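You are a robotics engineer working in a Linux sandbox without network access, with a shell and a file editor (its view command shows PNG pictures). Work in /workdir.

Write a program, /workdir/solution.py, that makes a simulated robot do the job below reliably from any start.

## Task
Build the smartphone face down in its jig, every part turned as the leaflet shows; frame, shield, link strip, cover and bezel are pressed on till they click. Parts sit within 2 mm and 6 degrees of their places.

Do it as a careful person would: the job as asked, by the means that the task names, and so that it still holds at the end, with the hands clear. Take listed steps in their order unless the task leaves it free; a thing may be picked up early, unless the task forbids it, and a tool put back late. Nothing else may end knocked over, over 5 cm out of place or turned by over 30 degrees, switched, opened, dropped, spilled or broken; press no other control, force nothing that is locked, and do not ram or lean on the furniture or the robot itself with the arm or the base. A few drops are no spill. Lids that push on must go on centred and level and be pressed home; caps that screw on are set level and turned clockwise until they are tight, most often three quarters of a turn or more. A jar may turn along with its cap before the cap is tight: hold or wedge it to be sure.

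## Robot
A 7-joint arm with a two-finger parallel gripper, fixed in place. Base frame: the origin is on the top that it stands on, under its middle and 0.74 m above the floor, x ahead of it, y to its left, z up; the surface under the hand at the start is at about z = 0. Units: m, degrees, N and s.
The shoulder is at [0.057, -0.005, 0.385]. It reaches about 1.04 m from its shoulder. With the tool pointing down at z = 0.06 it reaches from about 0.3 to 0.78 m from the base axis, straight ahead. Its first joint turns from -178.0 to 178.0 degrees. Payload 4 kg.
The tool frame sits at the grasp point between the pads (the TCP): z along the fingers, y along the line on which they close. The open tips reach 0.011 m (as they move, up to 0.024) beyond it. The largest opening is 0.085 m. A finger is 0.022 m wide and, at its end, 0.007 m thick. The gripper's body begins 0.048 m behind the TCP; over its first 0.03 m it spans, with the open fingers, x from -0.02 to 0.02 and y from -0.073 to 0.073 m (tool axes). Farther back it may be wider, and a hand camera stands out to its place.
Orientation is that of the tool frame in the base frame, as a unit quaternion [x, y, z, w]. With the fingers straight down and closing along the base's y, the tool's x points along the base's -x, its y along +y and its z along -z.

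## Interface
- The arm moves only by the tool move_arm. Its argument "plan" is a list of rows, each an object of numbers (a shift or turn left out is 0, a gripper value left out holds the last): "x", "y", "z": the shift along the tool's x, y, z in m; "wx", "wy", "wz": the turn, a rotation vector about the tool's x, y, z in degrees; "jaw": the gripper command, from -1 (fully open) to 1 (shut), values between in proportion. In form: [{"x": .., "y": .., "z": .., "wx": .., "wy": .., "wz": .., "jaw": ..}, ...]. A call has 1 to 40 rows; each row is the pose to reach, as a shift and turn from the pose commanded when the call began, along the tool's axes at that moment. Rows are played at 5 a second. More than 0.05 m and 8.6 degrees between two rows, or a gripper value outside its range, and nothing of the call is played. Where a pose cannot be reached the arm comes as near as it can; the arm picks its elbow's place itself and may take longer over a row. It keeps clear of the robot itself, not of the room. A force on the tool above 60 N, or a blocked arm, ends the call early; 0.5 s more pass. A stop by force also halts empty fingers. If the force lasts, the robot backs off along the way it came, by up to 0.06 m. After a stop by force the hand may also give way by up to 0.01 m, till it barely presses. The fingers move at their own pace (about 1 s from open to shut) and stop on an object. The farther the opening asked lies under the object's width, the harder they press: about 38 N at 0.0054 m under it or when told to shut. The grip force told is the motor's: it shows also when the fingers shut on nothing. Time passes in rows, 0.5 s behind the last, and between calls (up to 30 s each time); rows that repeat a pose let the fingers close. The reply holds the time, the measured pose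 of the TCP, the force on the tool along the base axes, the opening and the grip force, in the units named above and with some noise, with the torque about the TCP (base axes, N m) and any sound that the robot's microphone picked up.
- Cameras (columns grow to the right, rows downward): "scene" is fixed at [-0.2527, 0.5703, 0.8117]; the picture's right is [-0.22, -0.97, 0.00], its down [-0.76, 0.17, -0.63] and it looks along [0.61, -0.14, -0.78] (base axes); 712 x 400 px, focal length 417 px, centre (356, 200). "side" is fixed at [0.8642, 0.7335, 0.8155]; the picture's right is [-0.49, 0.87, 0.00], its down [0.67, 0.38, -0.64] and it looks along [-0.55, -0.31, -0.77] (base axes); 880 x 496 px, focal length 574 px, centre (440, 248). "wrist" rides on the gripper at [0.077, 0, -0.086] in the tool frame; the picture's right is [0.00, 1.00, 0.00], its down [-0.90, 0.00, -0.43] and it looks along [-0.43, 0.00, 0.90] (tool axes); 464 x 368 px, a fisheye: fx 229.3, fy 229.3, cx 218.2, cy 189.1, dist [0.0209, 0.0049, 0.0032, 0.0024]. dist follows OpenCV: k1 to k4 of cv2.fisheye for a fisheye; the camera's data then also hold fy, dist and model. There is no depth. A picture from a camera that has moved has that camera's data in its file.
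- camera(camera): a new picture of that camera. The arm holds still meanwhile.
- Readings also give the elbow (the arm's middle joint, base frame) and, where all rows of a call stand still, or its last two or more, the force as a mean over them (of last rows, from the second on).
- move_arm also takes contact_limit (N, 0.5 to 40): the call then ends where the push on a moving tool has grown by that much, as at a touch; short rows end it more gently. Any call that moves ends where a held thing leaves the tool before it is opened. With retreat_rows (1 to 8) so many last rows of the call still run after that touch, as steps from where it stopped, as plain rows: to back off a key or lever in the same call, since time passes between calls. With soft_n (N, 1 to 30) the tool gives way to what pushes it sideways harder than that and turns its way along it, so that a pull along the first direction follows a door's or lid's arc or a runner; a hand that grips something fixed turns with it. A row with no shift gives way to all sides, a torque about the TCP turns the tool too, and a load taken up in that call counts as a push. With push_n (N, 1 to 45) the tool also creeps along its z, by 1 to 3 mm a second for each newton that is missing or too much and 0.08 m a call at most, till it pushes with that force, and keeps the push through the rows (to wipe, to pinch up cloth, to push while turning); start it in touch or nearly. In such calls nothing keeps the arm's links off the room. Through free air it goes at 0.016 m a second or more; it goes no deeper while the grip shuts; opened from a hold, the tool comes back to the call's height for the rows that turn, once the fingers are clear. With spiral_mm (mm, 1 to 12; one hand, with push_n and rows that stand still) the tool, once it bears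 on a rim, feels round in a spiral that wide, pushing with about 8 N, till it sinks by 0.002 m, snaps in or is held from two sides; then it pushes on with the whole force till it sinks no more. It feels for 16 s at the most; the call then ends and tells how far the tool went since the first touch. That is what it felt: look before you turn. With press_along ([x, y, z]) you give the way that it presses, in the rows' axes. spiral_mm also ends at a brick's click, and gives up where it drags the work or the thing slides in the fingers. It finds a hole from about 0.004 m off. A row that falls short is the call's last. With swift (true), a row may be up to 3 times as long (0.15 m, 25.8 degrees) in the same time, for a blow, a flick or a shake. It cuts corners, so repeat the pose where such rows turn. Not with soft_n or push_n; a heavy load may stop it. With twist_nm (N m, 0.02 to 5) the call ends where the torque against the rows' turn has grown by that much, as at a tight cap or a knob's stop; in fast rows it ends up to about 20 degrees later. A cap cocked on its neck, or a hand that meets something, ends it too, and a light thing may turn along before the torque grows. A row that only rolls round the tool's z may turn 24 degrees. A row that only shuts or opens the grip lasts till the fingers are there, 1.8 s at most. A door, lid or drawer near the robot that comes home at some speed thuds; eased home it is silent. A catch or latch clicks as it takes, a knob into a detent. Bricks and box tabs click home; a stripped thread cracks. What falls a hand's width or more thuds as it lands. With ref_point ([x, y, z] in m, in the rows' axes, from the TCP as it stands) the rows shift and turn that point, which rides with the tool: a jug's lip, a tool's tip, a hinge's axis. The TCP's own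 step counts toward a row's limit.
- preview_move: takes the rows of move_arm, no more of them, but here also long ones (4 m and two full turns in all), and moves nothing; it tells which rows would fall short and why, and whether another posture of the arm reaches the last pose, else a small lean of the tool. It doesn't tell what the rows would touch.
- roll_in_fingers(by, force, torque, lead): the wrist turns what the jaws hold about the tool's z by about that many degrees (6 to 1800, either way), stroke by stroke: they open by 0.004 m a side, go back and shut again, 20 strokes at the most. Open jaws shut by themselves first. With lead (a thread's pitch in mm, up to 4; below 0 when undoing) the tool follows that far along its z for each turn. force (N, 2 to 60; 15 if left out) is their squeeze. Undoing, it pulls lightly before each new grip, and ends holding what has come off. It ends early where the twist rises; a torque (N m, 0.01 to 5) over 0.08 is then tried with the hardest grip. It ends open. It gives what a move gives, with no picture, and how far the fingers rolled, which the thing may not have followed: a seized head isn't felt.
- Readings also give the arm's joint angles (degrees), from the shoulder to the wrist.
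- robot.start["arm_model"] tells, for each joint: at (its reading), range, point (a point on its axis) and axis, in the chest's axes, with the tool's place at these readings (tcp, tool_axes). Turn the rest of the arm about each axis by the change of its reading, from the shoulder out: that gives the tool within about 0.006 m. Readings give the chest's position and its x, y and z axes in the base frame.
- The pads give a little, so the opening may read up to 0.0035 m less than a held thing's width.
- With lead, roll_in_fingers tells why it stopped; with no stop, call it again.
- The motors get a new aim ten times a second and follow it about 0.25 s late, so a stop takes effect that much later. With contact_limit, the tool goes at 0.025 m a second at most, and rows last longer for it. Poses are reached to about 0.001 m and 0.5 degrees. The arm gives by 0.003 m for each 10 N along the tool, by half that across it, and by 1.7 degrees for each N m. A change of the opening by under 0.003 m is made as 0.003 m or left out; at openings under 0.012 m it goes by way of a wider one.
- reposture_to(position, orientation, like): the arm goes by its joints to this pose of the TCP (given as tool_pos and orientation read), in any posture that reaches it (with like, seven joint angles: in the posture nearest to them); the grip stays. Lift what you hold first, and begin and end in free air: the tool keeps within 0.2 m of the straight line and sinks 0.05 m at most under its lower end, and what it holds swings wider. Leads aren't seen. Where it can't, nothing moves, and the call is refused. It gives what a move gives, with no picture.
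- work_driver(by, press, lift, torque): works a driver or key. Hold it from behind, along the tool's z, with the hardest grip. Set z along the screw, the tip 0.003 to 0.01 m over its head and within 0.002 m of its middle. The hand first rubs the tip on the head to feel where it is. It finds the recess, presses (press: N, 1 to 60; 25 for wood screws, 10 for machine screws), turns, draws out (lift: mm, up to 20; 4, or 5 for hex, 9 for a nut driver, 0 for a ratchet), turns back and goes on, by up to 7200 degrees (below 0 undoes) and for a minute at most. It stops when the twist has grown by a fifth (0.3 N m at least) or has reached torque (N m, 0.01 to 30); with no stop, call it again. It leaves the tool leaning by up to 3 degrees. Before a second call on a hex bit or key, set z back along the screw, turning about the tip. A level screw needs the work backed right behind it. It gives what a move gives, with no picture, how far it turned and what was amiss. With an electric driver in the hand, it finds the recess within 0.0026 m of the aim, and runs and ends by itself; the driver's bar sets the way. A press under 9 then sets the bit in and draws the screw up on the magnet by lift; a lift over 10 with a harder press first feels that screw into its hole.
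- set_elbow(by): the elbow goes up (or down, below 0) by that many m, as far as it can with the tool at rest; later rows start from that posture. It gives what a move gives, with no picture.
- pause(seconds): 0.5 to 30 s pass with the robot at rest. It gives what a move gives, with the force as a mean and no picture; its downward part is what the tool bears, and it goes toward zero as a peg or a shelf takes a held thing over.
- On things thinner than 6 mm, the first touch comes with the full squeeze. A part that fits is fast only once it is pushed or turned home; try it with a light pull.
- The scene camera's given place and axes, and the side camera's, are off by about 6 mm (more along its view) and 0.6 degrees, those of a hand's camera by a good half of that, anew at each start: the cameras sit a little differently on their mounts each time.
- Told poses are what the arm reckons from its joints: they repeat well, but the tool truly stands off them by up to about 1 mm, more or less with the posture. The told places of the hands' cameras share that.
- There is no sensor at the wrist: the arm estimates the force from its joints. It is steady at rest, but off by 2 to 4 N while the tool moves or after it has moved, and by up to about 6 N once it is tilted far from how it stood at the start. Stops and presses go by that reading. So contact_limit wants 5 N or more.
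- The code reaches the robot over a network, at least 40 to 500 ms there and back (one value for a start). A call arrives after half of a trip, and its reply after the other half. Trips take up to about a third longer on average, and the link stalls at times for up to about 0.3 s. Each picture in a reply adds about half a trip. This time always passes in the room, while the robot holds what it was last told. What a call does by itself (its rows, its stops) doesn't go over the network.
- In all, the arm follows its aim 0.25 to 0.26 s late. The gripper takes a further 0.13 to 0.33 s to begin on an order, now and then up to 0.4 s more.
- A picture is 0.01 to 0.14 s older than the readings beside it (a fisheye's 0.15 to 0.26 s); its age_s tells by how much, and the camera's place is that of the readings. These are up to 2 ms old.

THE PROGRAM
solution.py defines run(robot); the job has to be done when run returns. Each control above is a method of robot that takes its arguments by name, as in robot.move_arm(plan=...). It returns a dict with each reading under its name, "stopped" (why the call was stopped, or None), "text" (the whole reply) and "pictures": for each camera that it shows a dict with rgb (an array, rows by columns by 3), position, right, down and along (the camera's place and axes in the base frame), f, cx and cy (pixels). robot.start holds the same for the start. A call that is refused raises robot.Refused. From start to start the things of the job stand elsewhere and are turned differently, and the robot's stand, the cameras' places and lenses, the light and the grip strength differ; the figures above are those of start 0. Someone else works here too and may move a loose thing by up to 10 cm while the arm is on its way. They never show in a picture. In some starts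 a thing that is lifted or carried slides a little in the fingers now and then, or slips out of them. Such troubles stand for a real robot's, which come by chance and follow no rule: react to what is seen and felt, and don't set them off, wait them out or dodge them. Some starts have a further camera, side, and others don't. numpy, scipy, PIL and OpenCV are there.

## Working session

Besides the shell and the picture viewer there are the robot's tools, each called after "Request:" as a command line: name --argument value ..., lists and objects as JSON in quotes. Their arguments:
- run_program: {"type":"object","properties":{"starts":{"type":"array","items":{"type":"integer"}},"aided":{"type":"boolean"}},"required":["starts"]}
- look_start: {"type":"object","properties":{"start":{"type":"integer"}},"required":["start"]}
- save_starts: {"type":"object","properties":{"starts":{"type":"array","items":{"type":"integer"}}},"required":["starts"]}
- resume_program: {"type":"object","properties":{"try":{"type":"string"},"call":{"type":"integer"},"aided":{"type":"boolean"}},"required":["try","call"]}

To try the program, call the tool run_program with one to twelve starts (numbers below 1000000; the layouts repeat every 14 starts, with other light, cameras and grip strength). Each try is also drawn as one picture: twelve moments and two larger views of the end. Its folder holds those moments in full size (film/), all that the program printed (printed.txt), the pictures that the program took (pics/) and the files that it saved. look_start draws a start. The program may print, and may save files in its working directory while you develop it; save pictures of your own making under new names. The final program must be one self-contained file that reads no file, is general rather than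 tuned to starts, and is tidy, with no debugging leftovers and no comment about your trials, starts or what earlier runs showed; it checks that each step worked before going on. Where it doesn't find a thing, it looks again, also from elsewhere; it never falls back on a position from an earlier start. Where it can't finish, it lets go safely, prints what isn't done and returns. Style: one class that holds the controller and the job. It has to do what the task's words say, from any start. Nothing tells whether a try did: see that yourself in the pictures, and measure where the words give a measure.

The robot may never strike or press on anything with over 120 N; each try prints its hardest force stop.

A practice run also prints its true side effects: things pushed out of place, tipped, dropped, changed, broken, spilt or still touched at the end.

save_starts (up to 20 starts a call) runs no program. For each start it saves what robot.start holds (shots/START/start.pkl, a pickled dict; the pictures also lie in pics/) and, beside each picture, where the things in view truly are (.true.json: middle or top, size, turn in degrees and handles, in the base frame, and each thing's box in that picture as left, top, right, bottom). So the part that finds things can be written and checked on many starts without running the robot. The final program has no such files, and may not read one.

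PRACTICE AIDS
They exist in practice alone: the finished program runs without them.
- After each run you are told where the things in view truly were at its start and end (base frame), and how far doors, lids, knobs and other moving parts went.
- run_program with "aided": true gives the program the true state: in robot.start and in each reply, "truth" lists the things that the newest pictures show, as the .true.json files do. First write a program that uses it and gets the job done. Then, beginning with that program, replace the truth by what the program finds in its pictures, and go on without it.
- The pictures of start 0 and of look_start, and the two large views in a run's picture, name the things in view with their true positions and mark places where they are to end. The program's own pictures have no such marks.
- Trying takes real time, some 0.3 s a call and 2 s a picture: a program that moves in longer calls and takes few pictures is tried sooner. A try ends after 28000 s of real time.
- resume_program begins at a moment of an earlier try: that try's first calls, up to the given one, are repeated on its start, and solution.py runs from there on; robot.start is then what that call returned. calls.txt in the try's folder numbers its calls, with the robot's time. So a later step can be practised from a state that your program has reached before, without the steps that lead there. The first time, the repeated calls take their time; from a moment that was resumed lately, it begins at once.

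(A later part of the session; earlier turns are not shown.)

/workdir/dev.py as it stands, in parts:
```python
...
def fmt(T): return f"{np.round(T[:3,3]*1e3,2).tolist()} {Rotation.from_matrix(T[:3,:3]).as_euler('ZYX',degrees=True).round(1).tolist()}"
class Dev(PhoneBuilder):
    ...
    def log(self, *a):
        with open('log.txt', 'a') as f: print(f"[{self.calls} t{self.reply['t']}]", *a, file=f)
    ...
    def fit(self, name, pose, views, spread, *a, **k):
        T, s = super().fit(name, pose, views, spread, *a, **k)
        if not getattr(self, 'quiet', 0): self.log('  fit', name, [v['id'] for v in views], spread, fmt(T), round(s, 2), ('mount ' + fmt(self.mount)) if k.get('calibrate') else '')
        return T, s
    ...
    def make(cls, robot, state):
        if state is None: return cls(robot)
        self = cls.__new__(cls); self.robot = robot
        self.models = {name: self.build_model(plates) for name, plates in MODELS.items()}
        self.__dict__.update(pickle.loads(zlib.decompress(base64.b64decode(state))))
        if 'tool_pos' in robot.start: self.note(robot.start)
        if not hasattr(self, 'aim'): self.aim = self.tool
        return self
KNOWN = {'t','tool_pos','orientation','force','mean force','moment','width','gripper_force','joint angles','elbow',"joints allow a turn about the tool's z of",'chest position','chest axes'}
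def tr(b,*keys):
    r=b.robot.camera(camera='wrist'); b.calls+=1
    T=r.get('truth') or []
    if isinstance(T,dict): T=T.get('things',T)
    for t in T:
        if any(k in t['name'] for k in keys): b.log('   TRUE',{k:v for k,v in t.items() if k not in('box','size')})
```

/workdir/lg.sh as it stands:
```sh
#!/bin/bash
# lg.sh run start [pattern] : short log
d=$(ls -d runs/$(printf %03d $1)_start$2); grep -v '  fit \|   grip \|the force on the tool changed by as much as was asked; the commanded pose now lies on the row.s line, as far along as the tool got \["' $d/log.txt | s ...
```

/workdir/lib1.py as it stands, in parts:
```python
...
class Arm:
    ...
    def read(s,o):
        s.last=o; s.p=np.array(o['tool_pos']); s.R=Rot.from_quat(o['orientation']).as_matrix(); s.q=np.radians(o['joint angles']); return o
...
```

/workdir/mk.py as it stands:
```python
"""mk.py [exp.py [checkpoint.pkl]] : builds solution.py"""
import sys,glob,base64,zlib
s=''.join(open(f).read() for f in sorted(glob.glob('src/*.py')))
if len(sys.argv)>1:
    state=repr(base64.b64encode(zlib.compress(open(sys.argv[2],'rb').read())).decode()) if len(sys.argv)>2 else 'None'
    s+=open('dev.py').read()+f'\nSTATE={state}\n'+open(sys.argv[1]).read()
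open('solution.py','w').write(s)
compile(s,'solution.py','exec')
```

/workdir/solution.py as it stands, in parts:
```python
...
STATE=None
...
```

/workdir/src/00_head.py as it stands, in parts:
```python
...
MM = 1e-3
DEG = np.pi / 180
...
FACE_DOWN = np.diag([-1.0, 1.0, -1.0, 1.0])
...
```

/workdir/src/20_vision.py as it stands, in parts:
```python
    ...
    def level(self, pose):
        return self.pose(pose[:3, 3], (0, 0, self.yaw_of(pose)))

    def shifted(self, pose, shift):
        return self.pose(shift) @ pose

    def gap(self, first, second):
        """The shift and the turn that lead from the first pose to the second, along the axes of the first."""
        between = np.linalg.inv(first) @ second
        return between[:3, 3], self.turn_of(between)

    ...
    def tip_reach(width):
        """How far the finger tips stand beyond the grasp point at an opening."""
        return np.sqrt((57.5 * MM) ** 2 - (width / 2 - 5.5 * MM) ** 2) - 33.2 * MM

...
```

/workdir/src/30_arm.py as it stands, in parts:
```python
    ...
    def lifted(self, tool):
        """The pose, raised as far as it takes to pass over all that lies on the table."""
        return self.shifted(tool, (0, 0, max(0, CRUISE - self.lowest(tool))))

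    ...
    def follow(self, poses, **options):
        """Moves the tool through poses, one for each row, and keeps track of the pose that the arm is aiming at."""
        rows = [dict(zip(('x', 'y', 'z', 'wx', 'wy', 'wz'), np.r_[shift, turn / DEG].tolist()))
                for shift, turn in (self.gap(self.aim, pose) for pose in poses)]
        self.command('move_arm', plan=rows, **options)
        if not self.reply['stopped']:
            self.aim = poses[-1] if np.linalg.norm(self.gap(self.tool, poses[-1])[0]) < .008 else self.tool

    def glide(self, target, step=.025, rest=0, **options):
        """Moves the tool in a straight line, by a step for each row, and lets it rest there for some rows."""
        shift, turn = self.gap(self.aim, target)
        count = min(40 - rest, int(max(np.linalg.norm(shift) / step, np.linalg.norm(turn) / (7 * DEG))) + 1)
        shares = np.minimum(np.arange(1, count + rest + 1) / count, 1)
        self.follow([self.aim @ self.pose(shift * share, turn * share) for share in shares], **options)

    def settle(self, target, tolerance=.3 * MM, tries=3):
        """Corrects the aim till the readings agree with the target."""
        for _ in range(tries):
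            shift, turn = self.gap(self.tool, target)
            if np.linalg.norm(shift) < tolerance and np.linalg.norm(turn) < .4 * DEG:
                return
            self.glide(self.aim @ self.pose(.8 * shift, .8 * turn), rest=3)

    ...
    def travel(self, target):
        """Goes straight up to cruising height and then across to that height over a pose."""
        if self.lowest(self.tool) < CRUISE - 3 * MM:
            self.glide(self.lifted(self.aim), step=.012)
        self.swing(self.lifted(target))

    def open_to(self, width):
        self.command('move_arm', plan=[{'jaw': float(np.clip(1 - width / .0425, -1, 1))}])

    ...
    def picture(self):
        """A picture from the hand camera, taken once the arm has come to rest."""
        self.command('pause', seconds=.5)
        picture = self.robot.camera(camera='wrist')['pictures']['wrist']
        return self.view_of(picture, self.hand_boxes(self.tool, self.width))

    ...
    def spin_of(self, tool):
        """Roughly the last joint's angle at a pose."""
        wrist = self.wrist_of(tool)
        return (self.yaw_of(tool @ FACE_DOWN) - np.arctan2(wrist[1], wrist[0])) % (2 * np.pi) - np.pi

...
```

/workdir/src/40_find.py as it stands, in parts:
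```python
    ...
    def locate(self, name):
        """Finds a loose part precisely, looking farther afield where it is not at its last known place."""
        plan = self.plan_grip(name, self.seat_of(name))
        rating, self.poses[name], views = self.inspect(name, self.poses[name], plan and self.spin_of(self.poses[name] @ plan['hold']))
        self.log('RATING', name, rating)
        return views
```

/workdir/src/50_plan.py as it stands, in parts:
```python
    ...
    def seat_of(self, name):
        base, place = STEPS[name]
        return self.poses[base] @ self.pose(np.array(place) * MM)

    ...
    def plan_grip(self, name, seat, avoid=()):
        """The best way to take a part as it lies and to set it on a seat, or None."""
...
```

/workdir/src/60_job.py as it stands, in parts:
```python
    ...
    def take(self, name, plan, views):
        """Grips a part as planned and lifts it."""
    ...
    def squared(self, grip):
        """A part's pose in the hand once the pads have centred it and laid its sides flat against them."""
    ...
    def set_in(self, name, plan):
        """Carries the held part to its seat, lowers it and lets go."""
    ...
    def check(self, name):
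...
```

```bash
cd /workdir; W=230 ./lg.sh 18 6 | sed "s/'name': 'orange link strip', //"
```

```text
[593 t881.8] CHECK link strip [-0.32, -0.4, 1.7] [3.5, 1.4, 0.2] 0.8639897430432738 0.5955297468049174
[594 t884.2] seat [389.36, 316.69, 30.19] [-179.9, 0.0, -0.3]
[599 t890.2] TRUE {'centre': [0.39, 0.319, 0.031], 'yaw': -177.0, 'tilt': 0, 'foot_top_z': [0.03, 0.033]}
[601 t892.1] TRUE {'centre': [0.389, 0.318, 0.031], 'yaw': -177.0, 'tilt': 0, 'foot_top_z': [0.03, 0.033]}
[602 t895.0] pressed 0 0 [1.11, 1.04, 0.24] [-0.1, 0.1, -0.2] [-2.95 -2.22 21.09] 0
[603 t895.0] TRUE {'centre': [0.39, 0.319, 0.031], 'yaw': -177.0, 'tilt': 0, 'foot_top_z': [0.03, 0.032]}
[606 t898.2] TRUE {'centre': [0.39, 0.319, 0.031], 'yaw': -177.0, 'tilt': 0, 'foot_top_z': [0.03, 0.032]}
[607 t901.1] pressed 0 1.5 [2.71, 1.44, 0.74] [-0.1, 0.2, -0.3] [-5.46 -2.1 40.24] 0
[608 t901.1] TRUE {'centre': [0.39, 0.319, 0.031], 'yaw': -177.0, 'tilt': 0, 'foot_top_z': [0.029, 0.032]}
[611 t904.5] TRUE {'centre': [0.39, 0.318, 0.031], 'yaw': -177.0, 'tilt': 0, 'foot_top_z': [0.029, 0.032]}
[612 t907.7] pressed 0 3 [3.41, 1.84, 1.04] [-0.1, 0.3, -0.2] [-7.47 -1.31 57.22] 0
[613 t907.7] TRUE {'centre': [0.39, 0.319, 0.03], 'yaw': -177.0, 'tilt': 0, 'foot_top_z': [0.029, 0.032]}
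[616 t911.1] TRUE {'centre': [0.391, 0.318, 0.031], 'yaw': -178.0, 'tilt': 0, 'foot_top_z': [0.029, 0.032]}
[617 t913.0] ! move_arm stopped in row 5: the force on the tool passed its limit at 63 N (the readings are from after the stop); the commanded pose is now the measured one ['stops so far: 1, the hardest at 63 N', 'stopped in row 5
[617 t913.0] pressed -1.5 3 [2.31, 0.14, -0.36] [0.2, 0.1, -0.2] [-1.8 -2.3 5.6] 0
[618 t913.0] TRUE {'centre': [0.39, 0.318, 0.031], 'yaw': -179.0, 'tilt': 0, 'foot_top_z': [0.03, 0.033]}
[619 t914.5] ! move_arm None ['stops so far: 1, the hardest at 63 N']
[620 t916.3] ! move_arm None ['stops so far: 1, the hardest at 63 N']
[621 t916.3] TRUE {'centre': [0.39, 0.318, 0.031], 'yaw': -179.0, 'tilt': 0, 'foot_top_z': [0.03, 0.033]}
[622 t919.2] ! move_arm None ['stops so far: 1, the hardest at 63 N']
[622 t919.2] pressed -1.5 1.5 [1.11, 0.64, 0.44] [0.1, 0.2, -0.1] [-5.63 -3.9 26.42] 0
[623 t919.2] TRUE {'centre': [0.391, 0.319, 0.031], 'yaw': -179.0, 'tilt': 0, 'foot_top_z': [0.029, 0.032]}
[624 t920.6] ! move_arm None ['stops so far: 1, the hardest at 63 N']
[625 t922.4] ! move_arm None ['stops so far: 1, the hardest at 63 N']
[626 t922.4] TRUE {'centre': [0.391, 0.32, 0.031], 'yaw': -179.0, 'tilt': 0, 'foot_top_z': [0.029, 0.032]}
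[627 t925.4] ! move_arm None ['stops so far: 1, the hardest at 63 N']
[627 t925.4] pressed -1.5 0 [0.61, 1.04, 0.94] [0.2, 0.1, -0.2] [-8.59 -7.04 45.44] 0
[628 t925.4] TRUE {'centre': [0.391, 0.32, 0.031], 'yaw': -179.0, 'tilt': 0, 'foot_top_z': [0.029, 0.032]}
[629 t926.7] ! move_arm None ['stops so far: 1, the hardest at 63 N']
[630 t928.6] ! move_arm None ['stops so far: 1, the hardest at 63 N']
[631 t928.6] TRUE {'centre': [0.391, 0.32, 0.031], 'yaw': -179.0, 'tilt': 0, 'foot_top_z': [0.029, 0.032]}
[632 t931.1] ! move_arm stopped in row 8: the force on the tool passed its limit at 63 N (the readings are from after the stop); the commanded pose is now the measured one ['stops so far: 2, the hardest at 63 N', 'stopped in row 8
[632 t931.1] pressed -1.5 -1.5 [-0.59, 0.74, -0.16] [-0.2, -0.1, -0.2] [-3.4 -0.8 9.2] 0
[633 t931.1] TRUE {'centre': [0.39, 0.319, 0.031], 'yaw': -179.0, 'tilt': 0, 'foot_top_z': [0.03, 0.033]}
[634 t932.4] ! move_arm None ['stops so far: 2, the hardest at 63 N']
[635 t934.3] ! move_arm None ['stops so far: 2, the hardest at 63 N']
[636 t934.3] TRUE {'centre': [0.389, 0.32, 0.031], 'yaw': -179.0, 'tilt': 0, 'foot_top_z': [0.03, 0.033]}
[637 t937.2] ! move_arm None ['stops so far: 2, the hardest at 63 N']
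[637 t937.2] pressed 0 -1.5 [0.21, 2.34, 0.44] [-0.0, -0.1, -0.1] [-4.55 -4.14 26.17] 0
[638 t937.2] TRUE {'centre': [0.39, 0.32, 0.031], 'yaw': -179.0, 'tilt': 0, 'foot_top_z': [0.029, 0.032]}
[639 t938.8] ! move_arm None ['stops so far: 2, the hardest at 63 N']
[640 t940.6] ! move_arm None ['stops so far: 2, the hardest at 63 N']
[641 t940.6] TRUE {'centre': [0.39, 0.32, 0.031], 'yaw': -179.0, 'tilt': 0, 'foot_top_z': [0.029, 0.032]}
[642 t943.5] ! move_arm None ['stops so far: 2, the hardest at 63 N']
[642 t943.5] pressed 0 -3 [-0.79, 2.34, 0.84] [0.2, -0.1, -0.4] [-5.07 -8.79 44.45] 0
[643 t943.5] TRUE {'centre': [0.39, 0.321, 0.031], 'yaw': -179.0, 'tilt': 0, 'foot_top_z': [0.029, 0.032]}
[644 t945.0] ! move_arm None ['stops so far: 2, the hardest at 63 N']
[645 t947.3] ! move_arm None ['stops so far: 2, the hardest at 63 N']
[646 t947.3] TRUE {'centre': [0.389, 0.321, 0.031], 'yaw': -179.0, 'tilt': 0, 'foot_top_z': [0.029, 0.032]}
[647 t949.8] ! move_arm stopped in row 8: the force on the tool passed its limit at 62 N (the readings are from after the stop); the commanded pose is now the measured one ['stops so far: 3, the hardest at 63 N', 'stopped in row 8
[647 t949.8] pressed 1.5 -1.5 [1.01, 2.84, -0.46] [-0.0, 0.1, -0.1] [-3.2 -0.3 9.2] 0
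[648 t949.8] TRUE {'centre': [0.39, 0.319, 0.031], 'yaw': 178.0, 'tilt': 0, 'foot_top_z': [0.03, 0.033]}
[649 t951.3] ! move_arm None ['stops so far: 3, the hardest at 63 N']
[650 t953.2] ! move_arm None ['stops so far: 3, the hardest at 63 N']
[651 t953.2] TRUE {'centre': [0.389, 0.319, 0.031], 'yaw': 178.0, 'tilt': 0, 'foot_top_z': [0.03, 0.033]}
[652 t956.1] ! move_arm None ['stops so far: 3, the hardest at 63 N']
[652 t956.1] pressed 1.5 0 [2.41, 2.84, 0.64] [-0.1, 0.2, -0.4] [-4.4 -1.49 29.54] 0
[653 t956.1] TRUE {'centre': [0.39, 0.319, 0.031], 'yaw': 178.0, 'tilt': 0, 'foot_top_z': [0.029, 0.032]}
[654 t957.6] ! move_arm None ['stops so far: 3, the hardest at 63 N']
[655 t959.5] ! move_arm None ['stops so far: 3, the hardest at 63 N']
[656 t959.5] TRUE {'centre': [0.389, 0.318, 0.031], 'yaw': 178.0, 'tilt': 0, 'foot_top_z': [0.03, 0.032]}
[657 t962.4] ! move_arm None ['stops so far: 3, the hardest at 63 N']
[657 t962.4] pressed 1.5 1.5 [3.21, 2.64, 0.94] [-0.0, 0.2, -0.4] [-3.61 -0.69 45.71] 0
[658 t962.4] TRUE {'centre': [0.39, 0.319, 0.031], 'yaw': 178.0, 'tilt': 0, 'foot_top_z': [0.029, 0.032]}
[659 t964.1] ! move_arm None ['stops so far: 3, the hardest at 63 N']
[660 t966.4] ! move_arm None ['stops so far: 3, the hardest at 63 N']
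[661 t966.4] TRUE {'centre': [0.39, 0.318, 0.031], 'yaw': 178.0, 'tilt': 0, 'foot_top_z': [0.029, 0.032]}
[662 t969.3] ! move_arm None ['stops so far: 3, the hardest at 63 N']
[662 t969.3] pressed 0 0 [1.41, 1.84, 1.04] [0.1, 0.3, -0.3] [-4.76 -0.91 60.95] 0
[663 t969.3] TRUE {'centre': [0.39, 0.319, 0.03], 'yaw': 178.0, 'tilt': 0, 'foot_top_z': [0.029, 0.032]}
[664 t970.8] ! move_arm None ['stops so far: 3, the hardest at 63 N']
[665 t972.5] ! move_arm None ['stops so far: 3, the hardest at 63 N']
[666 t975.2] ! move_arm None ['stops so far: 3, the hardest at 63 N']
[667 t976.1] ! move_arm None ['stops so far: 3, the hardest at 63 N']
[668 t977.1] ! reposture_to None ['stops so far: 3, the hardest at 63 N']
[669 t978.1] ! reposture_to None ['stops so far: 3, the hardest at 63 N']
[670 t979.1] ! reposture_to None ['stops so far: 3, the hardest at 63 N']
[671 t980.2] ! reposture_to None ['stops so far: 3, the hardest at 63 N']
[672 t981.3] ! pause None ['stops so far: 3, the hardest at 63 N']
[674 t983.0] ! reposture_to None ['stops so far: 3, the hardest at 63 N']
[675 t984.2] ! pause None ['stops so far: 3, the hardest at 63 N']
[676 t984.2] CHECK link strip [-0.28, 0.16, 0.34] [-3.9, -1.4, 1.6] 0.43951811612324493 0.5206149024710648
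[677 t984.2] TRUE {'centre': [0.388, 0.318, 0.033], 'yaw': 170.0, 'tilt': 0, 'foot_top_z': [0.032, 0.034]}
[678 t986.9] ! move_arm None ['stops so far: 3, the hardest at 63 N']
[679 t988.4] ! reposture_to None ['stops so far: 3, the hardest at 63 N']
[680 t989.5] ! move_arm None ['stops so far: 3, the hardest at 63 N']
[681 t997.5] ! move_arm row34 ['stops so far: 3, the hardest at 63 N', "stopped in row 34: the force on the tool changed by as much as was asked; the commanded pose now lies on the row's line, as far along as the tool got"]
[681 t997.5] pressed link strip [1.37, 1.43, -0.24] [0.1, 0.3, -0.3] [-0.4 -0.6 4.8]
[682 t998.7] ! move_arm None ['stops so far: 3, the hardest at 63 N']
[683 t998.7] TRUE {'centre': [0.389, 0.318, 0.033], 'yaw': 171.0, 'tilt': 0, 'foot_top_z': [0.031, 0.034]}
[684 t999.8] ! move_arm None ['stops so far: 3, the hardest at 63 N']
[685 t1001.2] ! reposture_to None ['stops so far: 3, the hardest at 63 N']
[686 t1002.3] ! move_arm None ['stops so far: 3, the hardest at 63 N']
[687 t1009.7] ! move_arm None ['stops so far: 3, the hardest at 63 N']
[687 t1009.7] pressed link strip [1.35, 0.82, 2.19] [0.1, 0.3, 0.0] [-5.4 -2.5 30. ]
[688 t1011.0] ! move_arm None ['stops so far: 3, the hardest at 63 N']
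[689 t1011.0] TRUE {'centre': [0.39, 0.318, 0.033], 'yaw': 171.0, 'tilt': 0, 'foot_top_z': [0.031, 0.034]}
```

```bash
cd /workdir; python3 - <<'E'
import re
s=open('src/30_arm.py').read()
s=s.replace("""            self.aim = poses[-1] if np.linalg.norm(self.gap(self.tool, poses[-1])[0]) < .008 else self.tool
""","""            self.aim = poses[-1]
            if np.linalg.norm(self.gap(self.tool, self.aim)[0]) > .008 + .0006 * np.linalg.norm(self.force):
                self.aim = self.tool
""")
open('src/30_arm.py','w').write(s)
s=open('dev.py').read()
s=s.replace("KNOWN = {","KNOWN = {'stops so far',")
open('dev.py','w').write(s)
E
grep -h -o "\['[^]]*short[^]]*\]" runs/0*/trace.txt | sort | uniq -c | head -5
cat > e_x1.py <<'E'
def run(robot):
    b=Dev.make(robot,STATE)
    try:
        b.check('link strip')
        b.open_to(0)
        pose=b.poses['link strip']; seat=b.seat_of('link strip')
        hold=b.pose((0,0,b.tip_reach(0)),(0,0,np.pi/2))@FACE_DOWN
        def at(T,z):
            t=b.level(T)@hold; t[2,3]=z*MM+b.tip_reach(0); return t
        b.travel(at(pose,36)); b.glide(at(pose,36),step=.008,rest=2)
        b.glide(at(pose,30),step=MM,rest=2); tr(b,'strip')
        b.follow([at(pose@b.pose(turn=(0,0,-k*.5*DEG)),30) for k in list(range(1,9))+[8,8]]); tr(b,'strip')
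        b.glide(b.shifted(b.aim,(0,0,.007)),step=MM); tr(b,'strip')
        n0=b.snaps
        for y in (34,-34,20,-20):
            T=seat@b.pose((0,y*MM,0))
            b.glide(at(T,37),step=.01,rest=2); tr(b,'strip')
            for z in (33,32,31,29,26,22):
                b.glide(at(T,z),step=MM,rest=3)
                b.log('pressed',y,z,round((b.tool[2,3]-b.tip_reach(0))*1e3,2),b.force,b.snaps-n0); tr(b,'strip')
            b.glide(at(T,37),step=1.5*MM,rest=1)
            if b.snaps>n0: break
        b.glide(b.lifted(b.aim),step=.004)
        b.check('link strip'); tr(b,'strip')
    except Exception: traceback.print_exc()
E
python3 mk.py e_x1.py runs/015_start6/ck_0586_link_strip.pkl
```

```text
(no output)
```

Request:
resume_program --try "runs/015_start6" --call 586 --aided true

```text
start 6: the program ran to its end; ended at 978 s after 85 calls; force stops 0; side effects: none; picture: runs/019_start6/film.png
truly, at the start (base frame, m): display panel middle [0.451, 0.46, 0.008], turned 61.0 degrees; black loudspeaker middle [0.151, 0.326, 0.014], turned 178.0 degrees; blue charging board middle [0.097, 0.327, 0.013], turned 178.0 degrees; vibration motor middle [0.103, 0.389, 0.014], turned 178.0 degrees; green main board middle [0.144, 0.264, 0.014], turned 178.0 degrees; white earpiece middle [0.251, 0.385, 0.014], turned 178.0 degrees; gold camera middle [0.201, 0.386, 0.014], turned 178.0 degrees; silver camera middle [0.153, 0.388, 0.015], turned 178.0 degrees; flat phone battery middle [0.347, 0.451, 0.002], turned 58.0 degrees; phone frame middle [0.599, 0.303, 0.013], turned 90.0 degrees; copper shield middle [0.203, 0.269, 0.009], turned 140.0 degrees; orange link strip middle [0.034, 0.357, 0.012], turned 178.0 degrees; teal phone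 cover middle [0.726, 0.336, 0.009], turned -178.0 degrees; camera bezel middle [0.221, 0.337, 0.013], turned 178.0 degrees; smartphone leaflet middle [0.391, 0.018, 0.133], turned 166.0 degrees; phone jig middle [0.39, 0.305, 0.013], turned 180.0 degrees
truly, at the end (base frame, m): display panel middle [0.39, 0.305, 0.022], turned -180.0 degrees; black loudspeaker middle [0.409, 0.357, 0.028], turned -179.0 degrees; blue charging board middle [0.389, 0.357, 0.028], turned -180.0 degrees; vibration motor middle [0.371, 0.357, 0.028], turned -180.0 degrees; green main board middle [0.39, 0.276, 0.029], turned -180.0 degrees; white earpiece middle [0.406, 0.253, 0.028], turned -180.0 degrees; gold camera middle [0.387, 0.253, 0.029], turned 179.0 degrees; silver camera middle [0.372, 0.253, 0.029], turned -180.0 degrees; flat phone battery middle [0.39, 0.319, 0.028], turned -180.0 degrees; phone frame middle [0.39, 0.305, 0.026], turned -180.0 degrees; copper shield middle [0.188, 0.293, 0.005], turned -169.0 degrees; orange link strip middle [0.389, 0.319, 0.033], turned -178.0 degrees; teal phone cover middle [0.726, 0.336, 0.009], turned -178.0 degrees; camera bezel middle [0.221, 0.337, 0.013], turned 178.0 degrees; phone jig middle [0.39, 0.305, 0.013], turned -180.0 degrees; blue parts tray middle [0.634, 0.332, 0.006], turned -178.0 degrees
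```

```bash
cd /workdir; W=230 ./lg.sh 19 6 | sed "s/'name': 'orange link strip', //; s/^\[[^]]*\]//; s/'centre': //; s/'foot_top_z': //" | tr -d "'{}" | awk '/pressed/{printf "%s",$0; next}{print}'
```

```text
 CHECK link strip [-0.34, -0.4, 1.62] [3.5, 1.4, 0.2] 0.8575764894546264 0.5920542290824143
 TRUE [0.39, 0.319, 0.031], yaw: -177.0, tilt: 0, [0.03, 0.033]
 TRUE [0.389, 0.318, 0.031], yaw: -177.0, tilt: 0, [0.03, 0.033]
 TRUE [0.389, 0.318, 0.033], yaw: -178.0, tilt: 0, [0.032, 0.034]
 TRUE [0.389, 0.318, 0.033], yaw: -178.0, tilt: 0, [0.032, 0.034]
 pressed 34 33 33.46 [-1.54 1.5 0.46] 0 TRUE [0.389, 0.318, 0.033], yaw: -178.0, tilt: 1, [0.031, 0.035]
 pressed 34 32 32.86 [-1.49 1.74 1.28] 0 TRUE [0.389, 0.318, 0.033], yaw: -177.0, tilt: 2, [0.03, 0.035]
 pressed 34 31 32.66 [-1.53 1.69 2.97] 0 TRUE [0.389, 0.318, 0.033], yaw: -177.0, tilt: 2, [0.03, 0.035]
 pressed 34 29 31.96 [-2.08 1.03 7.32] 0 TRUE [0.389, 0.319, 0.032], yaw: -177.0, tilt: 1, [0.03, 0.034]
 pressed 34 26 31.76 [-1.97 0.89 11.39] 0 TRUE [0.39, 0.319, 0.032], yaw: -177.0, tilt: 1, [0.03, 0.034]
 pressed 34 22 31.56 [-3.56 -0.64 20.2 ] 0 TRUE [0.39, 0.319, 0.032], yaw: -177.0, tilt: 1, [0.03, 0.034]
 TRUE [0.389, 0.319, 0.033], yaw: -179.0, tilt: 0, [0.032, 0.034]
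 pressed -34 33 33.46 [-1.67 0.25 1.9 ] 0 TRUE [0.389, 0.319, 0.033], yaw: -179.0, tilt: 0, [0.031, 0.034]
 pressed -34 32 32.46 [-1.69 0.67 1.83] 0 TRUE [0.389, 0.319, 0.033], yaw: -178.0, tilt: 2, [0.03, 0.035]
 pressed -34 31 31.96 [-1.83 1. 3.33] 0 TRUE [0.389, 0.319, 0.032], yaw: -179.0, tilt: 0, [0.03, 0.033]
 pressed -34 29 31.76 [-2.6 0.1 8.02] 0 TRUE [0.389, 0.319, 0.032], yaw: -179.0, tilt: 1, [0.03, 0.034]
 pressed -34 26 31.46 [-2.4 -0.16 11.64] 0 TRUE [0.39, 0.32, 0.032], yaw: -179.0, tilt: 2, [0.029, 0.034]
 pressed -34 22 31.06 [-4.67 -1.25 19.67] 0 TRUE [0.39, 0.32, 0.032], yaw: -179.0, tilt: 2, [0.029, 0.034]
 TRUE [0.389, 0.318, 0.033], yaw: -178.0, tilt: 0, [0.032, 0.034]
 pressed 20 33 33.46 [-2.65 2.62 0.18] 0 TRUE [0.389, 0.318, 0.033], yaw: -179.0, tilt: 0, [0.031, 0.034]
 pressed 20 32 32.76 [-2.17 2.3 0.36] 0 TRUE [0.389, 0.318, 0.033], yaw: -179.0, tilt: 2, [0.03, 0.036]
 pressed 20 31 32.46 [-2.32 2.21 2.59] 0 TRUE [0.389, 0.319, 0.033], yaw: -179.0, tilt: 2, [0.03, 0.035]
 pressed 20 29 32.06 [-3.09 1.55 6.82] 0 TRUE [0.39, 0.319, 0.032], yaw: -179.0, tilt: 1, [0.03, 0.034]
 pressed 20 26 31.76 [-4.04 0.8 11.32] 0 TRUE [0.39, 0.319, 0.032], yaw: -179.0, tilt: 1, [0.03, 0.034]
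 pressed 20 22 31.56 [-5.31 1.09 19.46] 0 TRUE [0.39, 0.319, 0.031], yaw: -179.0, tilt: 1, [0.03, 0.033]
 TRUE [0.389, 0.319, 0.033], yaw: -179.0, tilt: 0, [0.032, 0.034]
 pressed -20 33 33.36 [-0.2 1.03 -0.68] 0 TRUE [0.389, 0.319, 0.033], yaw: -179.0, tilt: 0, [0.032, 0.034]
 pressed -20 32 32.46 [-0.06 1.24 -0.69] 0 TRUE [0.389, 0.319, 0.032], yaw: -178.0, tilt: 1, [0.03, 0.034]
 pressed -20 31 31.46 [0.39 1.29 0.26] 0 TRUE [0.389, 0.319, 0.032], yaw: -178.0, tilt: 0, [0.03, 0.033]
 pressed -20 29 31.16 [-0.15 0.79 3.75] 0 TRUE [0.389, 0.319, 0.031], yaw: -179.0, tilt: 0, [0.03, 0.033]
 pressed -20 26 30.86 [-0.37 0.18 9.5 ] 0 TRUE [0.39, 0.319, 0.031], yaw: -179.0, tilt: 0, [0.03, 0.033]
 pressed -20 22 30.56 [-1.77 -1.28 15.87] 0 TRUE [0.39, 0.32, 0.031], yaw: -179.0, tilt: 1, [0.029, 0.033]
 CHECK link strip [0.27, -0.68, 1.33] [1.8, 1.6, 0.3] 0.8936728529526001 0.5981846737289744
 TRUE [0.389, 0.319, 0.033], yaw: -178.0, tilt: 0, [0.032, 0.034]
```

```bash
cd /workdir; cat > e_x1.py <<'E'
def run(robot):
    b=Dev.make(robot,STATE)
    hold=b.pose((0,0,b.tip_reach(0)),(0,0,np.pi/2))@FACE_DOWN
    def at(T,z):
        t=b.level(T)@hold; t[2,3]=z*MM+b.tip_reach(0); return t
    def probe(name,key,T,zs):
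        b.open_to(0); n0=b.snaps
        b.travel(at(T,40)); b.glide(at(T,38),step=.008,rest=2); tr(b,key)
        for z in zs:
            b.glide(at(T,z),step=MM,rest=3)
            b.log('pressed',name,z,round((b.tool[2,3]-b.tip_reach(0))*1e3,2),b.force,b.snaps-n0); tr(b,key)
        b.glide(at(T,38),step=1.5*MM,rest=1); tr(b,key)
        b.glide(b.lifted(b.aim),step=.004)
    try:
        b.done.remove('shield')
        b.poses['shield']=b.pose((.188,.292,.004),(0,0,-169*DEG))
        v=b.locate('shield'); plan=b.plan_grip('shield',b.seat_of('shield')); b.log(plan['way'],plan['bite'])
        b.take('shield',plan,v); b.set_in('shield',plan); b.check('shield')
        probe('shield','shield',b.poses['shield'],(35,34,33,32,31,30,29,28,27,25,23))
        b.done.append('shield')
        b.check('link strip')
        probe('strip','strip',b.poses['link strip'],(31,28,24,20))
        b.check('link strip')
        T=b.poses['link strip']
        tool=b.level(T)@b.pose((0,-.01,0),(0,0,np.pi/2))@FACE_DOWN
        if abs(b.spin_of(tool))<1.5: tool=tool@b.pose(turn=(0,0,np.pi))
        tool[2,3]=.0304+b.tip_reach(.01)
        b.open_to(.018); b.travel(tool); b.glide(b.shifted(tool,(0,0,.004)),step=.008); b.glide(tool,step=MM,rest=3); b.settle(tool)
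        b.open_to(.0075); b.log('grip',b.width,b.reply['gripper_force']); tr(b,'strip')
        for k in range(3):
            b.glide(b.shifted(b.aim,(0,0,.002)),step=MM,rest=3); b.log('pull',b.force,b.width,b.reply['gripper_force']); tr(b,'strip')
        b.held='link strip'; b.grip=b.squared(np.linalg.inv(tool)@T)
        b.glide(b.lifted(b.aim),step=.008)
        b.grip=b.grip@b.pose(turn=(0,0,np.pi))
        b.set_in('link strip',dict(width=.01,drop=.002)); tr(b,'strip')
        b.check('link strip')
        probe('strip','strip',b.poses['link strip'],(31,28,24,20))
    except Exception: traceback.print_exc()
E
python3 mk.py e_x1.py runs/015_start6/ck_0586_link_strip.pkl
cat > lt.sh <<'E'
#!/bin/bash
W=230 ./lg.sh $1 $2 | sed "s/'name': //; s/^\[[^]]*\]//; s/'centre': //; s/'foot_top_z': //" | tr -d "'{}" | awk '/pressed/{printf "%s",$0; next}{print}'
E
chmod +x lt.sh
```

```text
(no output)
```

Request:
resume_program --try "runs/015_start6" --call 586 --aided true

```text
start 6: the program ran to its end; ended at 1091 s after 155 calls; force stops 0; side effects: none; picture: runs/020_start6/film.png
truly, at the start (base frame, m): display panel middle [0.451, 0.46, 0.008], turned 61.0 degrees; black loudspeaker middle [0.151, 0.326, 0.014], turned 178.0 degrees; blue charging board middle [0.097, 0.327, 0.013], turned 178.0 degrees; vibration motor middle [0.103, 0.389, 0.014], turned 178.0 degrees; green main board middle [0.144, 0.264, 0.014], turned 178.0 degrees; white earpiece middle [0.251, 0.385, 0.014], turned 178.0 degrees; gold camera middle [0.201, 0.386, 0.014], turned 178.0 degrees; silver camera middle [0.153, 0.388, 0.015], turned 178.0 degrees; flat phone battery middle [0.347, 0.451, 0.002], turned 58.0 degrees; phone frame middle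 [0.599, 0.303, 0.013], turned 90.0 degrees; copper shield middle [0.203, 0.269, 0.009], turned 140.0 degrees; orange link strip middle [0.034, 0.357, 0.012], turned 178.0 degrees; teal phone cover middle [0.726, 0.336, 0.009], turned -178.0 degrees; camera bezel middle [0.221, 0.337, 0.013], turned 178.0 degrees; smartphone leaflet middle [0.391, 0.018, 0.133], turned 166.0 degrees; phone jig middle [0.39, 0.305, 0.013], turned 180.0 degrees
truly, at the end (base frame, m): display panel middle [0.39, 0.305, 0.022], turned -180.0 degrees; black loudspeaker middle [0.409, 0.356, 0.028], turned -179.0 degrees; blue charging board middle [0.389, 0.356, 0.028], turned -180.0 degrees; vibration motor middle [0.37, 0.356, 0.028], turned -180.0 degrees; green main board middle [0.39, 0.275, 0.029], turned 180.0 degrees; white earpiece middle [0.406, 0.253, 0.028], turned -180.0 degrees; gold camera middle [0.387, 0.253, 0.029], turned 179.0 degrees; silver camera middle [0.371, 0.252, 0.029], turned -180.0 degrees; flat phone battery middle [0.39, 0.319, 0.028], turned -180.0 degrees; phone frame middle [0.39, 0.305, 0.026], turned -180.0 degrees; copper shield middle [0.41, 0.279, 0.033], turned -161.0 degrees; orange link strip middle [0.389, 0.318, 0.033], turned -1.0 degrees; teal phone cover middle [0.726, 0.336, 0.009], turned -178.0 degrees; camera bezel middle [0.221, 0.337, 0.013], turned 178.0 degrees; phone jig middle [0.39, 0.305, 0.013], turned -180.0 degrees; blue parts tray middle [0.634, 0.332, 0.006], turned -178.0 degrees
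```

```bash
cd /workdir; ./lt.sh 20 6
```

```text
 RATING shield 0.9233279063932147
 ((90.0), (3.51), -10.0, 0.0, (0.02892677323832867)) 0.0005060153948335928
 at grip [-0.43, 0.0, -0.4] [0.1, -0.0, 0.1]
 closed [-0.03, 0.08, -0.37] [0.1, 0.1, 0.0] 0.0184 6.7 [-1.35 0.91 2.35]
 above 0.0021000000000000103 [0.33, 0.32, 2.95] [0.1, -0.0, 0.3]
 down [0.07, -0.03, 2.26] [0.1, -0.1, 0.2] [-0.93 -0.34 3.88]
 rubbed [-0.43, -0.23, 2.27] [0.1, -0.1, 0.2] [-0.8 -0.1 2.4]
 down [-0.33, -0.23, 2.17] [0.1, -0.1, 0.2] [-1.19 -0.71 3.91]
 rubbed [-0.47, 0.31, 2.25] [0.1, -0.0, 0.3] [-0.8 -1. 2.3]
 down [-0.34, 0.27, 2.16] [0.1, -0.1, 0.2] [-1.84 -0.99 4.02]
 rubbed [-0.67, 0.7, 2.14] [0.1, -0.0, 0.3] [-1.1 -0.2 3. ]
 down [-0.53, 0.66, 2.05] [0.2, -0.1, 0.2] [-1.85 -0.33 4.79]
 CHECK shield [0.1, -0.22, 2.49] [0.4, -2.1, -1.5] 0.9599811452698609 0.9240777087211609
 TRUE copper shield, [0.406, 0.276, 0.033], yaw: -180.0, tilt: 4, [0.031, 0.036]
 pressed shield 35 35.46 [-0.88 0.71 1.26] 0 TRUE copper shield, [0.406, 0.276, 0.033], yaw: -180.0, tilt: 4, [0.031, 0.036]
 pressed shield 34 34.66 [-0.58 0.72 2.28] 0 TRUE copper shield, [0.406, 0.275, 0.033], yaw: -180.0, tilt: 4, [0.031, 0.035]
 pressed shield 33 34.46 [-0.72 0.58 3.8 ] 0 TRUE copper shield, [0.406, 0.275, 0.033], yaw: -180.0, tilt: 4, [0.031, 0.035]
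 pressed shield 32 34.36 [-1.16 0.21 5.98] 0 TRUE copper shield, [0.406, 0.276, 0.033], yaw: -180.0, tilt: 5, [0.031, 0.035]
 pressed shield 31 34.16 [-1.61 -0.13 8.11] 0 TRUE copper shield, [0.406, 0.276, 0.033], yaw: -180.0, tilt: 5, [0.031, 0.035]
 pressed shield 30 34.16 [-1.06 -0.05 10.03] 0 TRUE copper shield, [0.406, 0.276, 0.033], yaw: -180.0, tilt: 5, [0.031, 0.035]
 pressed shield 29 33.86 [-1.36 -0.36 11.84] 0 TRUE copper shield, [0.406, 0.276, 0.033], yaw: -180.0, tilt: 6, [0.03, 0.035]
 pressed shield 28 33.86 [-1.32 -0.18 11.81] 0 TRUE copper shield, [0.406, 0.276, 0.033], yaw: -180.0, tilt: 6, [0.03, 0.035]
 pressed shield 27 33.66 [-1.75 -0.74 14.14] 0 TRUE copper shield, [0.406, 0.276, 0.033], yaw: -180.0, tilt: 7, [0.03, 0.035]
 pressed shield 25 33.36 [-2.79 -1.6 18.85] 0 TRUE copper shield, [0.406, 0.276, 0.033], yaw: -180.0, tilt: 8, [0.03, 0.035]
 pressed shield 23 33.46 [-4.05 -2.49 23.6 ] 0 TRUE copper shield, [0.406, 0.276, 0.033], yaw: -180.0, tilt: 7, [0.03, 0.035]
 TRUE copper shield, [0.406, 0.275, 0.033], yaw: -180.0, tilt: 4, [0.031, 0.036]
 CHECK link strip [0.24, 0.08, 2.06] [3.9, -0.0, -1.9] 0.8554502242612355 0.5261960387320643
 TRUE orange link strip, [0.389, 0.318, 0.033], yaw: -176.0, tilt: 3, [0.03, 0.036]
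 pressed strip 31 31.66 [-0.81 -0.34 1.87] 0 TRUE orange link strip, [0.389, 0.318, 0.032], yaw: -176.0, tilt: 0, [0.03, 0.033]
 pressed strip 28 31.26 [-1.84 -1.3 7.73] 0 TRUE orange link strip, [0.39, 0.319, 0.031], yaw: -176.0, tilt: 0, [0.03, 0.033]
 pressed strip 24 30.96 [-3.18 -1.4 15.46] 0 TRUE orange link strip, [0.39, 0.319, 0.031], yaw: -176.0, tilt: 0, [0.03, 0.032]
 pressed strip 20 30.76 [-4.62 -2.51 21.96] 0 TRUE orange link strip, [0.39, 0.319, 0.031], yaw: -176.0, tilt: 0, [0.03, 0.032]
 TRUE orange link strip, [0.39, 0.319, 0.033], yaw: -177.0, tilt: 3, [0.03, 0.036]
 CHECK link strip [-0.48, -0.75, 1.64] [2.8, -0.0, -1.7] 0.875004217282935 0.5345113685890285
 grip 0.0099 8.3
 TRUE orange link strip, [0.39, 0.318, 0.033], yaw: -177.0, tilt: 2, [0.03, 0.036]
 pull [-1.82 -0.38 0.07] 0.0099 8.6
 TRUE orange link strip, [0.39, 0.319, 0.035], yaw: -177.0, tilt: 2, [0.032, 0.038]
 pull [-1.07 -0.46 0.05] 0.0099 8.6
 TRUE orange link strip, [0.39, 0.319, 0.037], yaw: -177.0, tilt: 2, [0.034, 0.04]
 pull [-1.17 -0.43 -0.52] 0.0099 8.2
 TRUE orange link strip, [0.39, 0.318, 0.039], yaw: -177.0, tilt: 2, [0.036, 0.042]
 above 0.005520670491517449 [-0.1, -0.07, 6.84] [0.0, 0.1, 0.0]
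 down [0.07, 0.18, 2.12] [0.0, 0.2, 0.1] [ 0.79 -0.18 4.84]
 TRUE orange link strip, [0.389, 0.318, 0.033], yaw: 0.0, tilt: 0, [0.032, 0.034]
 CHECK link strip [-0.19, -0.1, 1.81] [-0.0, 1.4, 0.2] 0.8598448163220604 0.6058764285988012
 TRUE orange link strip, [0.389, 0.318, 0.033], yaw: 0.0, tilt: 0, [0.032, 0.034]
 pressed strip 31 31.86 [-0.9 -0.35 1.22] 0 TRUE orange link strip, [0.389, 0.318, 0.032], yaw: 0.0, tilt: 0, [0.03, 0.033]
 pressed strip 28 31.36 [-1.77 -1.19 7.11] 0 TRUE orange link strip, [0.389, 0.319, 0.031], yaw: 0.0, tilt: 0, [0.03, 0.033]
 pressed strip 24 30.96 [-3.06 -1.24 14.94] 0 TRUE orange link strip, [0.39, 0.319, 0.031], yaw: 0.0, tilt: 0, [0.03, 0.032]
 pressed strip 20 30.76 [-3.28 -1.72 20.77] 0 TRUE orange link strip, [0.39, 0.319, 0.031], yaw: 0.0, tilt: 0, [0.03, 0.032]
 TRUE orange link strip, [0.389, 0.318, 0.033], yaw: -1.0, tilt: 0, [0.032, 0.034]
```

```bash
cd /workdir; grep -h -A12 "===== frame" runs/015_start*/log.txt | grep -c . ; for s in 6 9; do W=150 ./lg.sh 15 $s | grep -A12 "===== frame" | grep "above\|down\|CHECK\|pressed"; done; W=150 ./lg.sh 15 6 | sed -n '/===== shield/,/===== cover/p' | grep "above\|down\|CHECK\|pressed"
cat > e_x1.py <<'E'
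class Got(Exception): pass
def run(robot):
    b=Dev.make(robot,STATE); N='link strip'
    n0=b.snaps
    def at(T,z,w=0,turn=np.pi/2):
        t=b.level(T)@b.pose(turn=(0,0,turn))@FACE_DOWN; t[2,3]=z*MM+b.tip_reach(w); return t
    def probe(tag,T,z,step=1.5*MM,w=0,turn=np.pi/2,**k):
        b.open_to(w)
        b.glide(at(T,38,w,turn),step=.008,rest=2)
        b.glide(at(T,z,w,turn),step=step,rest=3,**k)
        b.log('pressed',tag,round((b.tool[2,3]-b.tip_reach(w))*1e3,2),b.force,b.snaps-n0); tr(b,'strip')
        b.glide(at(T,40,w,turn),step=3*MM,rest=1)
        if b.snaps>n0: raise Got()
    def look():
        v=b.picture(); b.poses[N],s=b.fit(N,b.poses[N],[v],(3,3,.3,1,1,5),(6,4,3,2,2)); return b.poses[N]
    def regrip(target):
        b.open_to(.018); b.glide(at(b.poses[N],45,.01),step=.008); T=look()
        b.glide(at(T,34,.01),step=.008); b.glide(at(T,30.4,.01),step=MM,rest=3); b.settle(at(T,30.4,.01))
        b.open_to(.0075); b.glide(at(T,33,.01),step=MM); b.glide(at(target,33,.01),step=.004,rest=2); b.settle(at(target,33,.01))
        b.glide(b.shifted(b.aim,(0,0,-.003)),step=MM,rest=2); b.open_to(.014); b.glide(b.shifted(b.aim,(0,0,.012)),step=.003)
        b.poses[N]=target@b.pose((0,0,.0016)); tr(b,'strip')
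    try:
        b.check(N); seat=b.seat_of(N)
        b.travel(at(seat,40))
        regrip(seat)
        probe('tap',seat,20,step=.02)
        probe('end+',seat@b.pose((0,.034,0)),15)
        probe('end-',seat@b.pose((0,-.034,0)),15)
        for x,y in ((0,2.5),(0,5),(0,-3),(2.5,0),(-2.5,0)):
            T=seat@b.pose((x*MM,y*MM,0)); regrip(T); probe(f'{x},{y}',T,19)
        # battery out
        park=seat@b.pose((.042,0,0)); b.open_to(.018); b.glide(at(b.poses[N],45,.01),step=.008); T=look()
        b.glide(at(T,34,.01),step=.008); b.glide(at(T,30.4,.01),step=MM,rest=3); b.settle(at(T,30.4,.01)); b.open_to(.0075)
        b.glide(at(T,45,.01),step=.003); b.glide(at(park,45,.01),step=.008); b.glide(at(park,13.6,.01),step=.003,rest=2); b.open_to(.016); b.glide(at(park,50,.01),step=.008)
        tr(b,'strip','battery')
        B=b.poses['battery']; b.open_to(.058); b.glide(at(B,45,.052,0),step=.008); b.glide(at(B,33,.052,0),step=.008); b.glide(at(B,26,.052,0),step=MM,rest=3,contact_limit=6)
        b.open_to(.0495); b.log('battery',b.width,b.reply['gripper_force'],fmt(b.tool)); b.glide(at(B,50,.052,0),step=.003); tr(b,'battery')
        P=B@b.pose((0,-.115,0)); b.glide(at(P,50,.052,0),step=.015); b.glide(at(P,4,.052,0),step=.004,contact_limit=6); b.open_to(.06); b.glide(at(P,50,.052,0),step=.008); tr(b,'battery')
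        b.open_to(.016); b.glide(at(park,50,.01),step=.015); b.glide(at(park,18,.01),step=.008); b.glide(at(park,11,.01),step=MM,contact_limit=6); b.open_to(.0075); b.log('strip',b.width,b.reply['gripper_force'])
        b.glide(at(park,45,.01),step=.003); b.glide(at(seat,45,.01),step=.008); b.glide(at(seat,32,.01),step=.002,rest=2); b.open_to(.014); b.glide(at(seat,45,.01),step=.003); tr(b,'strip')
        for z in (30,27,23,17): probe('nobat',seat,z)
    except Got: b.log('GOT'); tr(b,'strip')
    except Exception: traceback.print_exc()
E
python3 mk.py e_x1.py runs/015_start6/ck_0586_link_strip.pkl
```

```text
41
[112 t185.0] above 0.0031253390200695827 [0.11, 0.08, 4.27] [0.0, 0.0, 0.2]
[113 t187.9] down [-0.34, -0.12, 1.17] [0.0, 0.2, 0.2] [-0.03 -0.64 5.38]
[125 t200.0] CHECK frame [-0.14, 0.01, 1.35] [-0.0, -0.0, -0.7] 0.8184293804341723 0.8373821300512194
[130 t213.5] pressed frame [0.58, 0.29, 0.72] [-0.0, 0.0, -0.0] [-1.3 -0.6 3.9]
[138 t222.3] CHECK frame [0.25, 0.52, 0.25] [-0.2, 0.1, -0.6] 0.7772238012213457 0.8392262652045418
[117 t191.0] above 0.0034143494355365935 [-0.32, 0.4, 4.25] [-0.0, 0.2, 0.3]
[118 t193.5] down [-0.33, 0.45, 0.95] [-0.1, 0.1, 0.3] [-2.06 -2.04 3.91]
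[130 t203.8] CHECK frame [-0.15, -0.4, 1.24] [-0.0, -0.2, -0.1] 0.7731378570139773 0.859620062739148
[135 t216.3] pressed frame [-0.08, -0.73, 0.52] [0.0, 0.1, -0.0] [-0.5 -0.4 2.1]
[143 t224.2] CHECK frame [-0.39, -0.2, 0.39] [-0.1, -0.7, 0.2] 0.7582347551738354 0.8734740230978246
[509 t765.4] above 0.0021000000000000133 [-0.08, 0.21, 3.45] [-0.1, 0.1, -0.2]
[510 t767.7] down [-0.58, -0.36, 0.27] [-0.1, 0.1, -0.2] [-1.05 2. 2.34]
[522 t780.1] CHECK shield [-0.3, -0.03, 2.08] [-1.3, 0.9, 0.5] 0.9627588227567234 0.9285218906402588
[526 t793.2] pressed shield [0.67, 1.34, 2.53] [0.3, 0.1, -0.4] [-5.2 -3. 27.2]
[534 t802.0] CHECK shield [-0.01, -0.09, 0.85] [-1.7, 0.7, -0.9] 0.8876159302222539 0.9564426732063294
[559 t841.6] above 0.003585133055024833 [-0.15, -0.12, 4.58] [-0.2, -0.1, -0.1]
[560 t844.3] down [-0.22, -0.2, 0.98] [-0.2, 0.0, -0.2] [-1.33 -0.61 3.37]
[572 t857.0] CHECK link strip [-0.78, -0.28, 2.27] [0.7, 2.1, 1.8] 0.9053818985177331 0.6336471054145613
[577 t870.5] pressed link strip [1.27, 0.9, 2.66] [0.1, 0.2, -0.0] [-5.9 -2.3 28.6]
[585 t879.1] CHECK link strip [-0.37, -0.17, 1.84] [-0.7, 1.7, 0.2] 0.8649827400685259 0.5688902721645176
```

Request:
resume_program --try "runs/015_start6" --call 586 --aided true

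```text
start 6: the program ran to its end; ended at 1202 s after 221 calls; force stops 0; side effects: none; picture: runs/021_start6/film.png
truly, at the start (base frame, m): display panel middle [0.451, 0.46, 0.008], turned 61.0 degrees; black loudspeaker middle [0.151, 0.326, 0.014], turned 178.0 degrees; blue charging board middle [0.097, 0.327, 0.013], turned 178.0 degrees; vibration motor middle [0.103, 0.389, 0.014], turned 178.0 degrees; green main board middle [0.144, 0.264, 0.014], turned 178.0 degrees; white earpiece middle [0.251, 0.385, 0.014], turned 178.0 degrees; gold camera middle [0.201, 0.386, 0.014], turned 178.0 degrees; silver camera middle [0.153, 0.388, 0.015], turned 178.0 degrees; flat phone battery middle [0.347, 0.451, 0.002], turned 58.0 degrees; phone frame middle [0.599, 0.303, 0.013], turned 90.0 degrees; copper shield middle [0.203, 0.269, 0.009], turned 140.0 degrees; orange link strip middle [0.034, 0.357, 0.012], turned 178.0 degrees; teal phone cover middle [0.726, 0.336, 0.009], turned -178.0 degrees; camera bezel middle [0.221, 0.337, 0.013], turned 178.0 degrees; smartphone leaflet middle [0.391, 0.018, 0.133], turned 166.0 degrees; phone jig middle [0.39, 0.305, 0.013], turned 180.0 degrees
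truly, at the end (base frame, m): display panel middle [0.39, 0.305, 0.022], turned 180.0 degrees; black loudspeaker middle [0.409, 0.357, 0.028], turned -179.0 degrees; blue charging board middle [0.389, 0.357, 0.028], turned -180.0 degrees; vibration motor middle [0.371, 0.357, 0.028], turned -180.0 degrees; green main board middle [0.391, 0.277, 0.029], turned -180.0 degrees; white earpiece middle [0.406, 0.254, 0.028], turned 179.0 degrees; gold camera middle [0.387, 0.253, 0.029], turned 180.0 degrees; silver camera middle [0.372, 0.253, 0.029], turned 180.0 degrees; flat phone battery middle [0.391, 0.32, 0.028], turned -180.0 degrees; phone frame middle [0.39, 0.305, 0.025], turned -180.0 degrees; copper shield middle [0.188, 0.293, 0.005], turned -169.0 degrees; orange link strip middle [0.388, 0.312, 0.031], turned -178.0 degrees; teal phone cover middle [0.726, 0.336, 0.009], turned -178.0 degrees; camera bezel middle [0.221, 0.337, 0.013], turned 178.0 degrees; phone jig middle [0.39, 0.305, 0.013], turned -180.0 degrees; blue parts tray middle [0.634, 0.332, 0.006], turned -178.0 degrees
```

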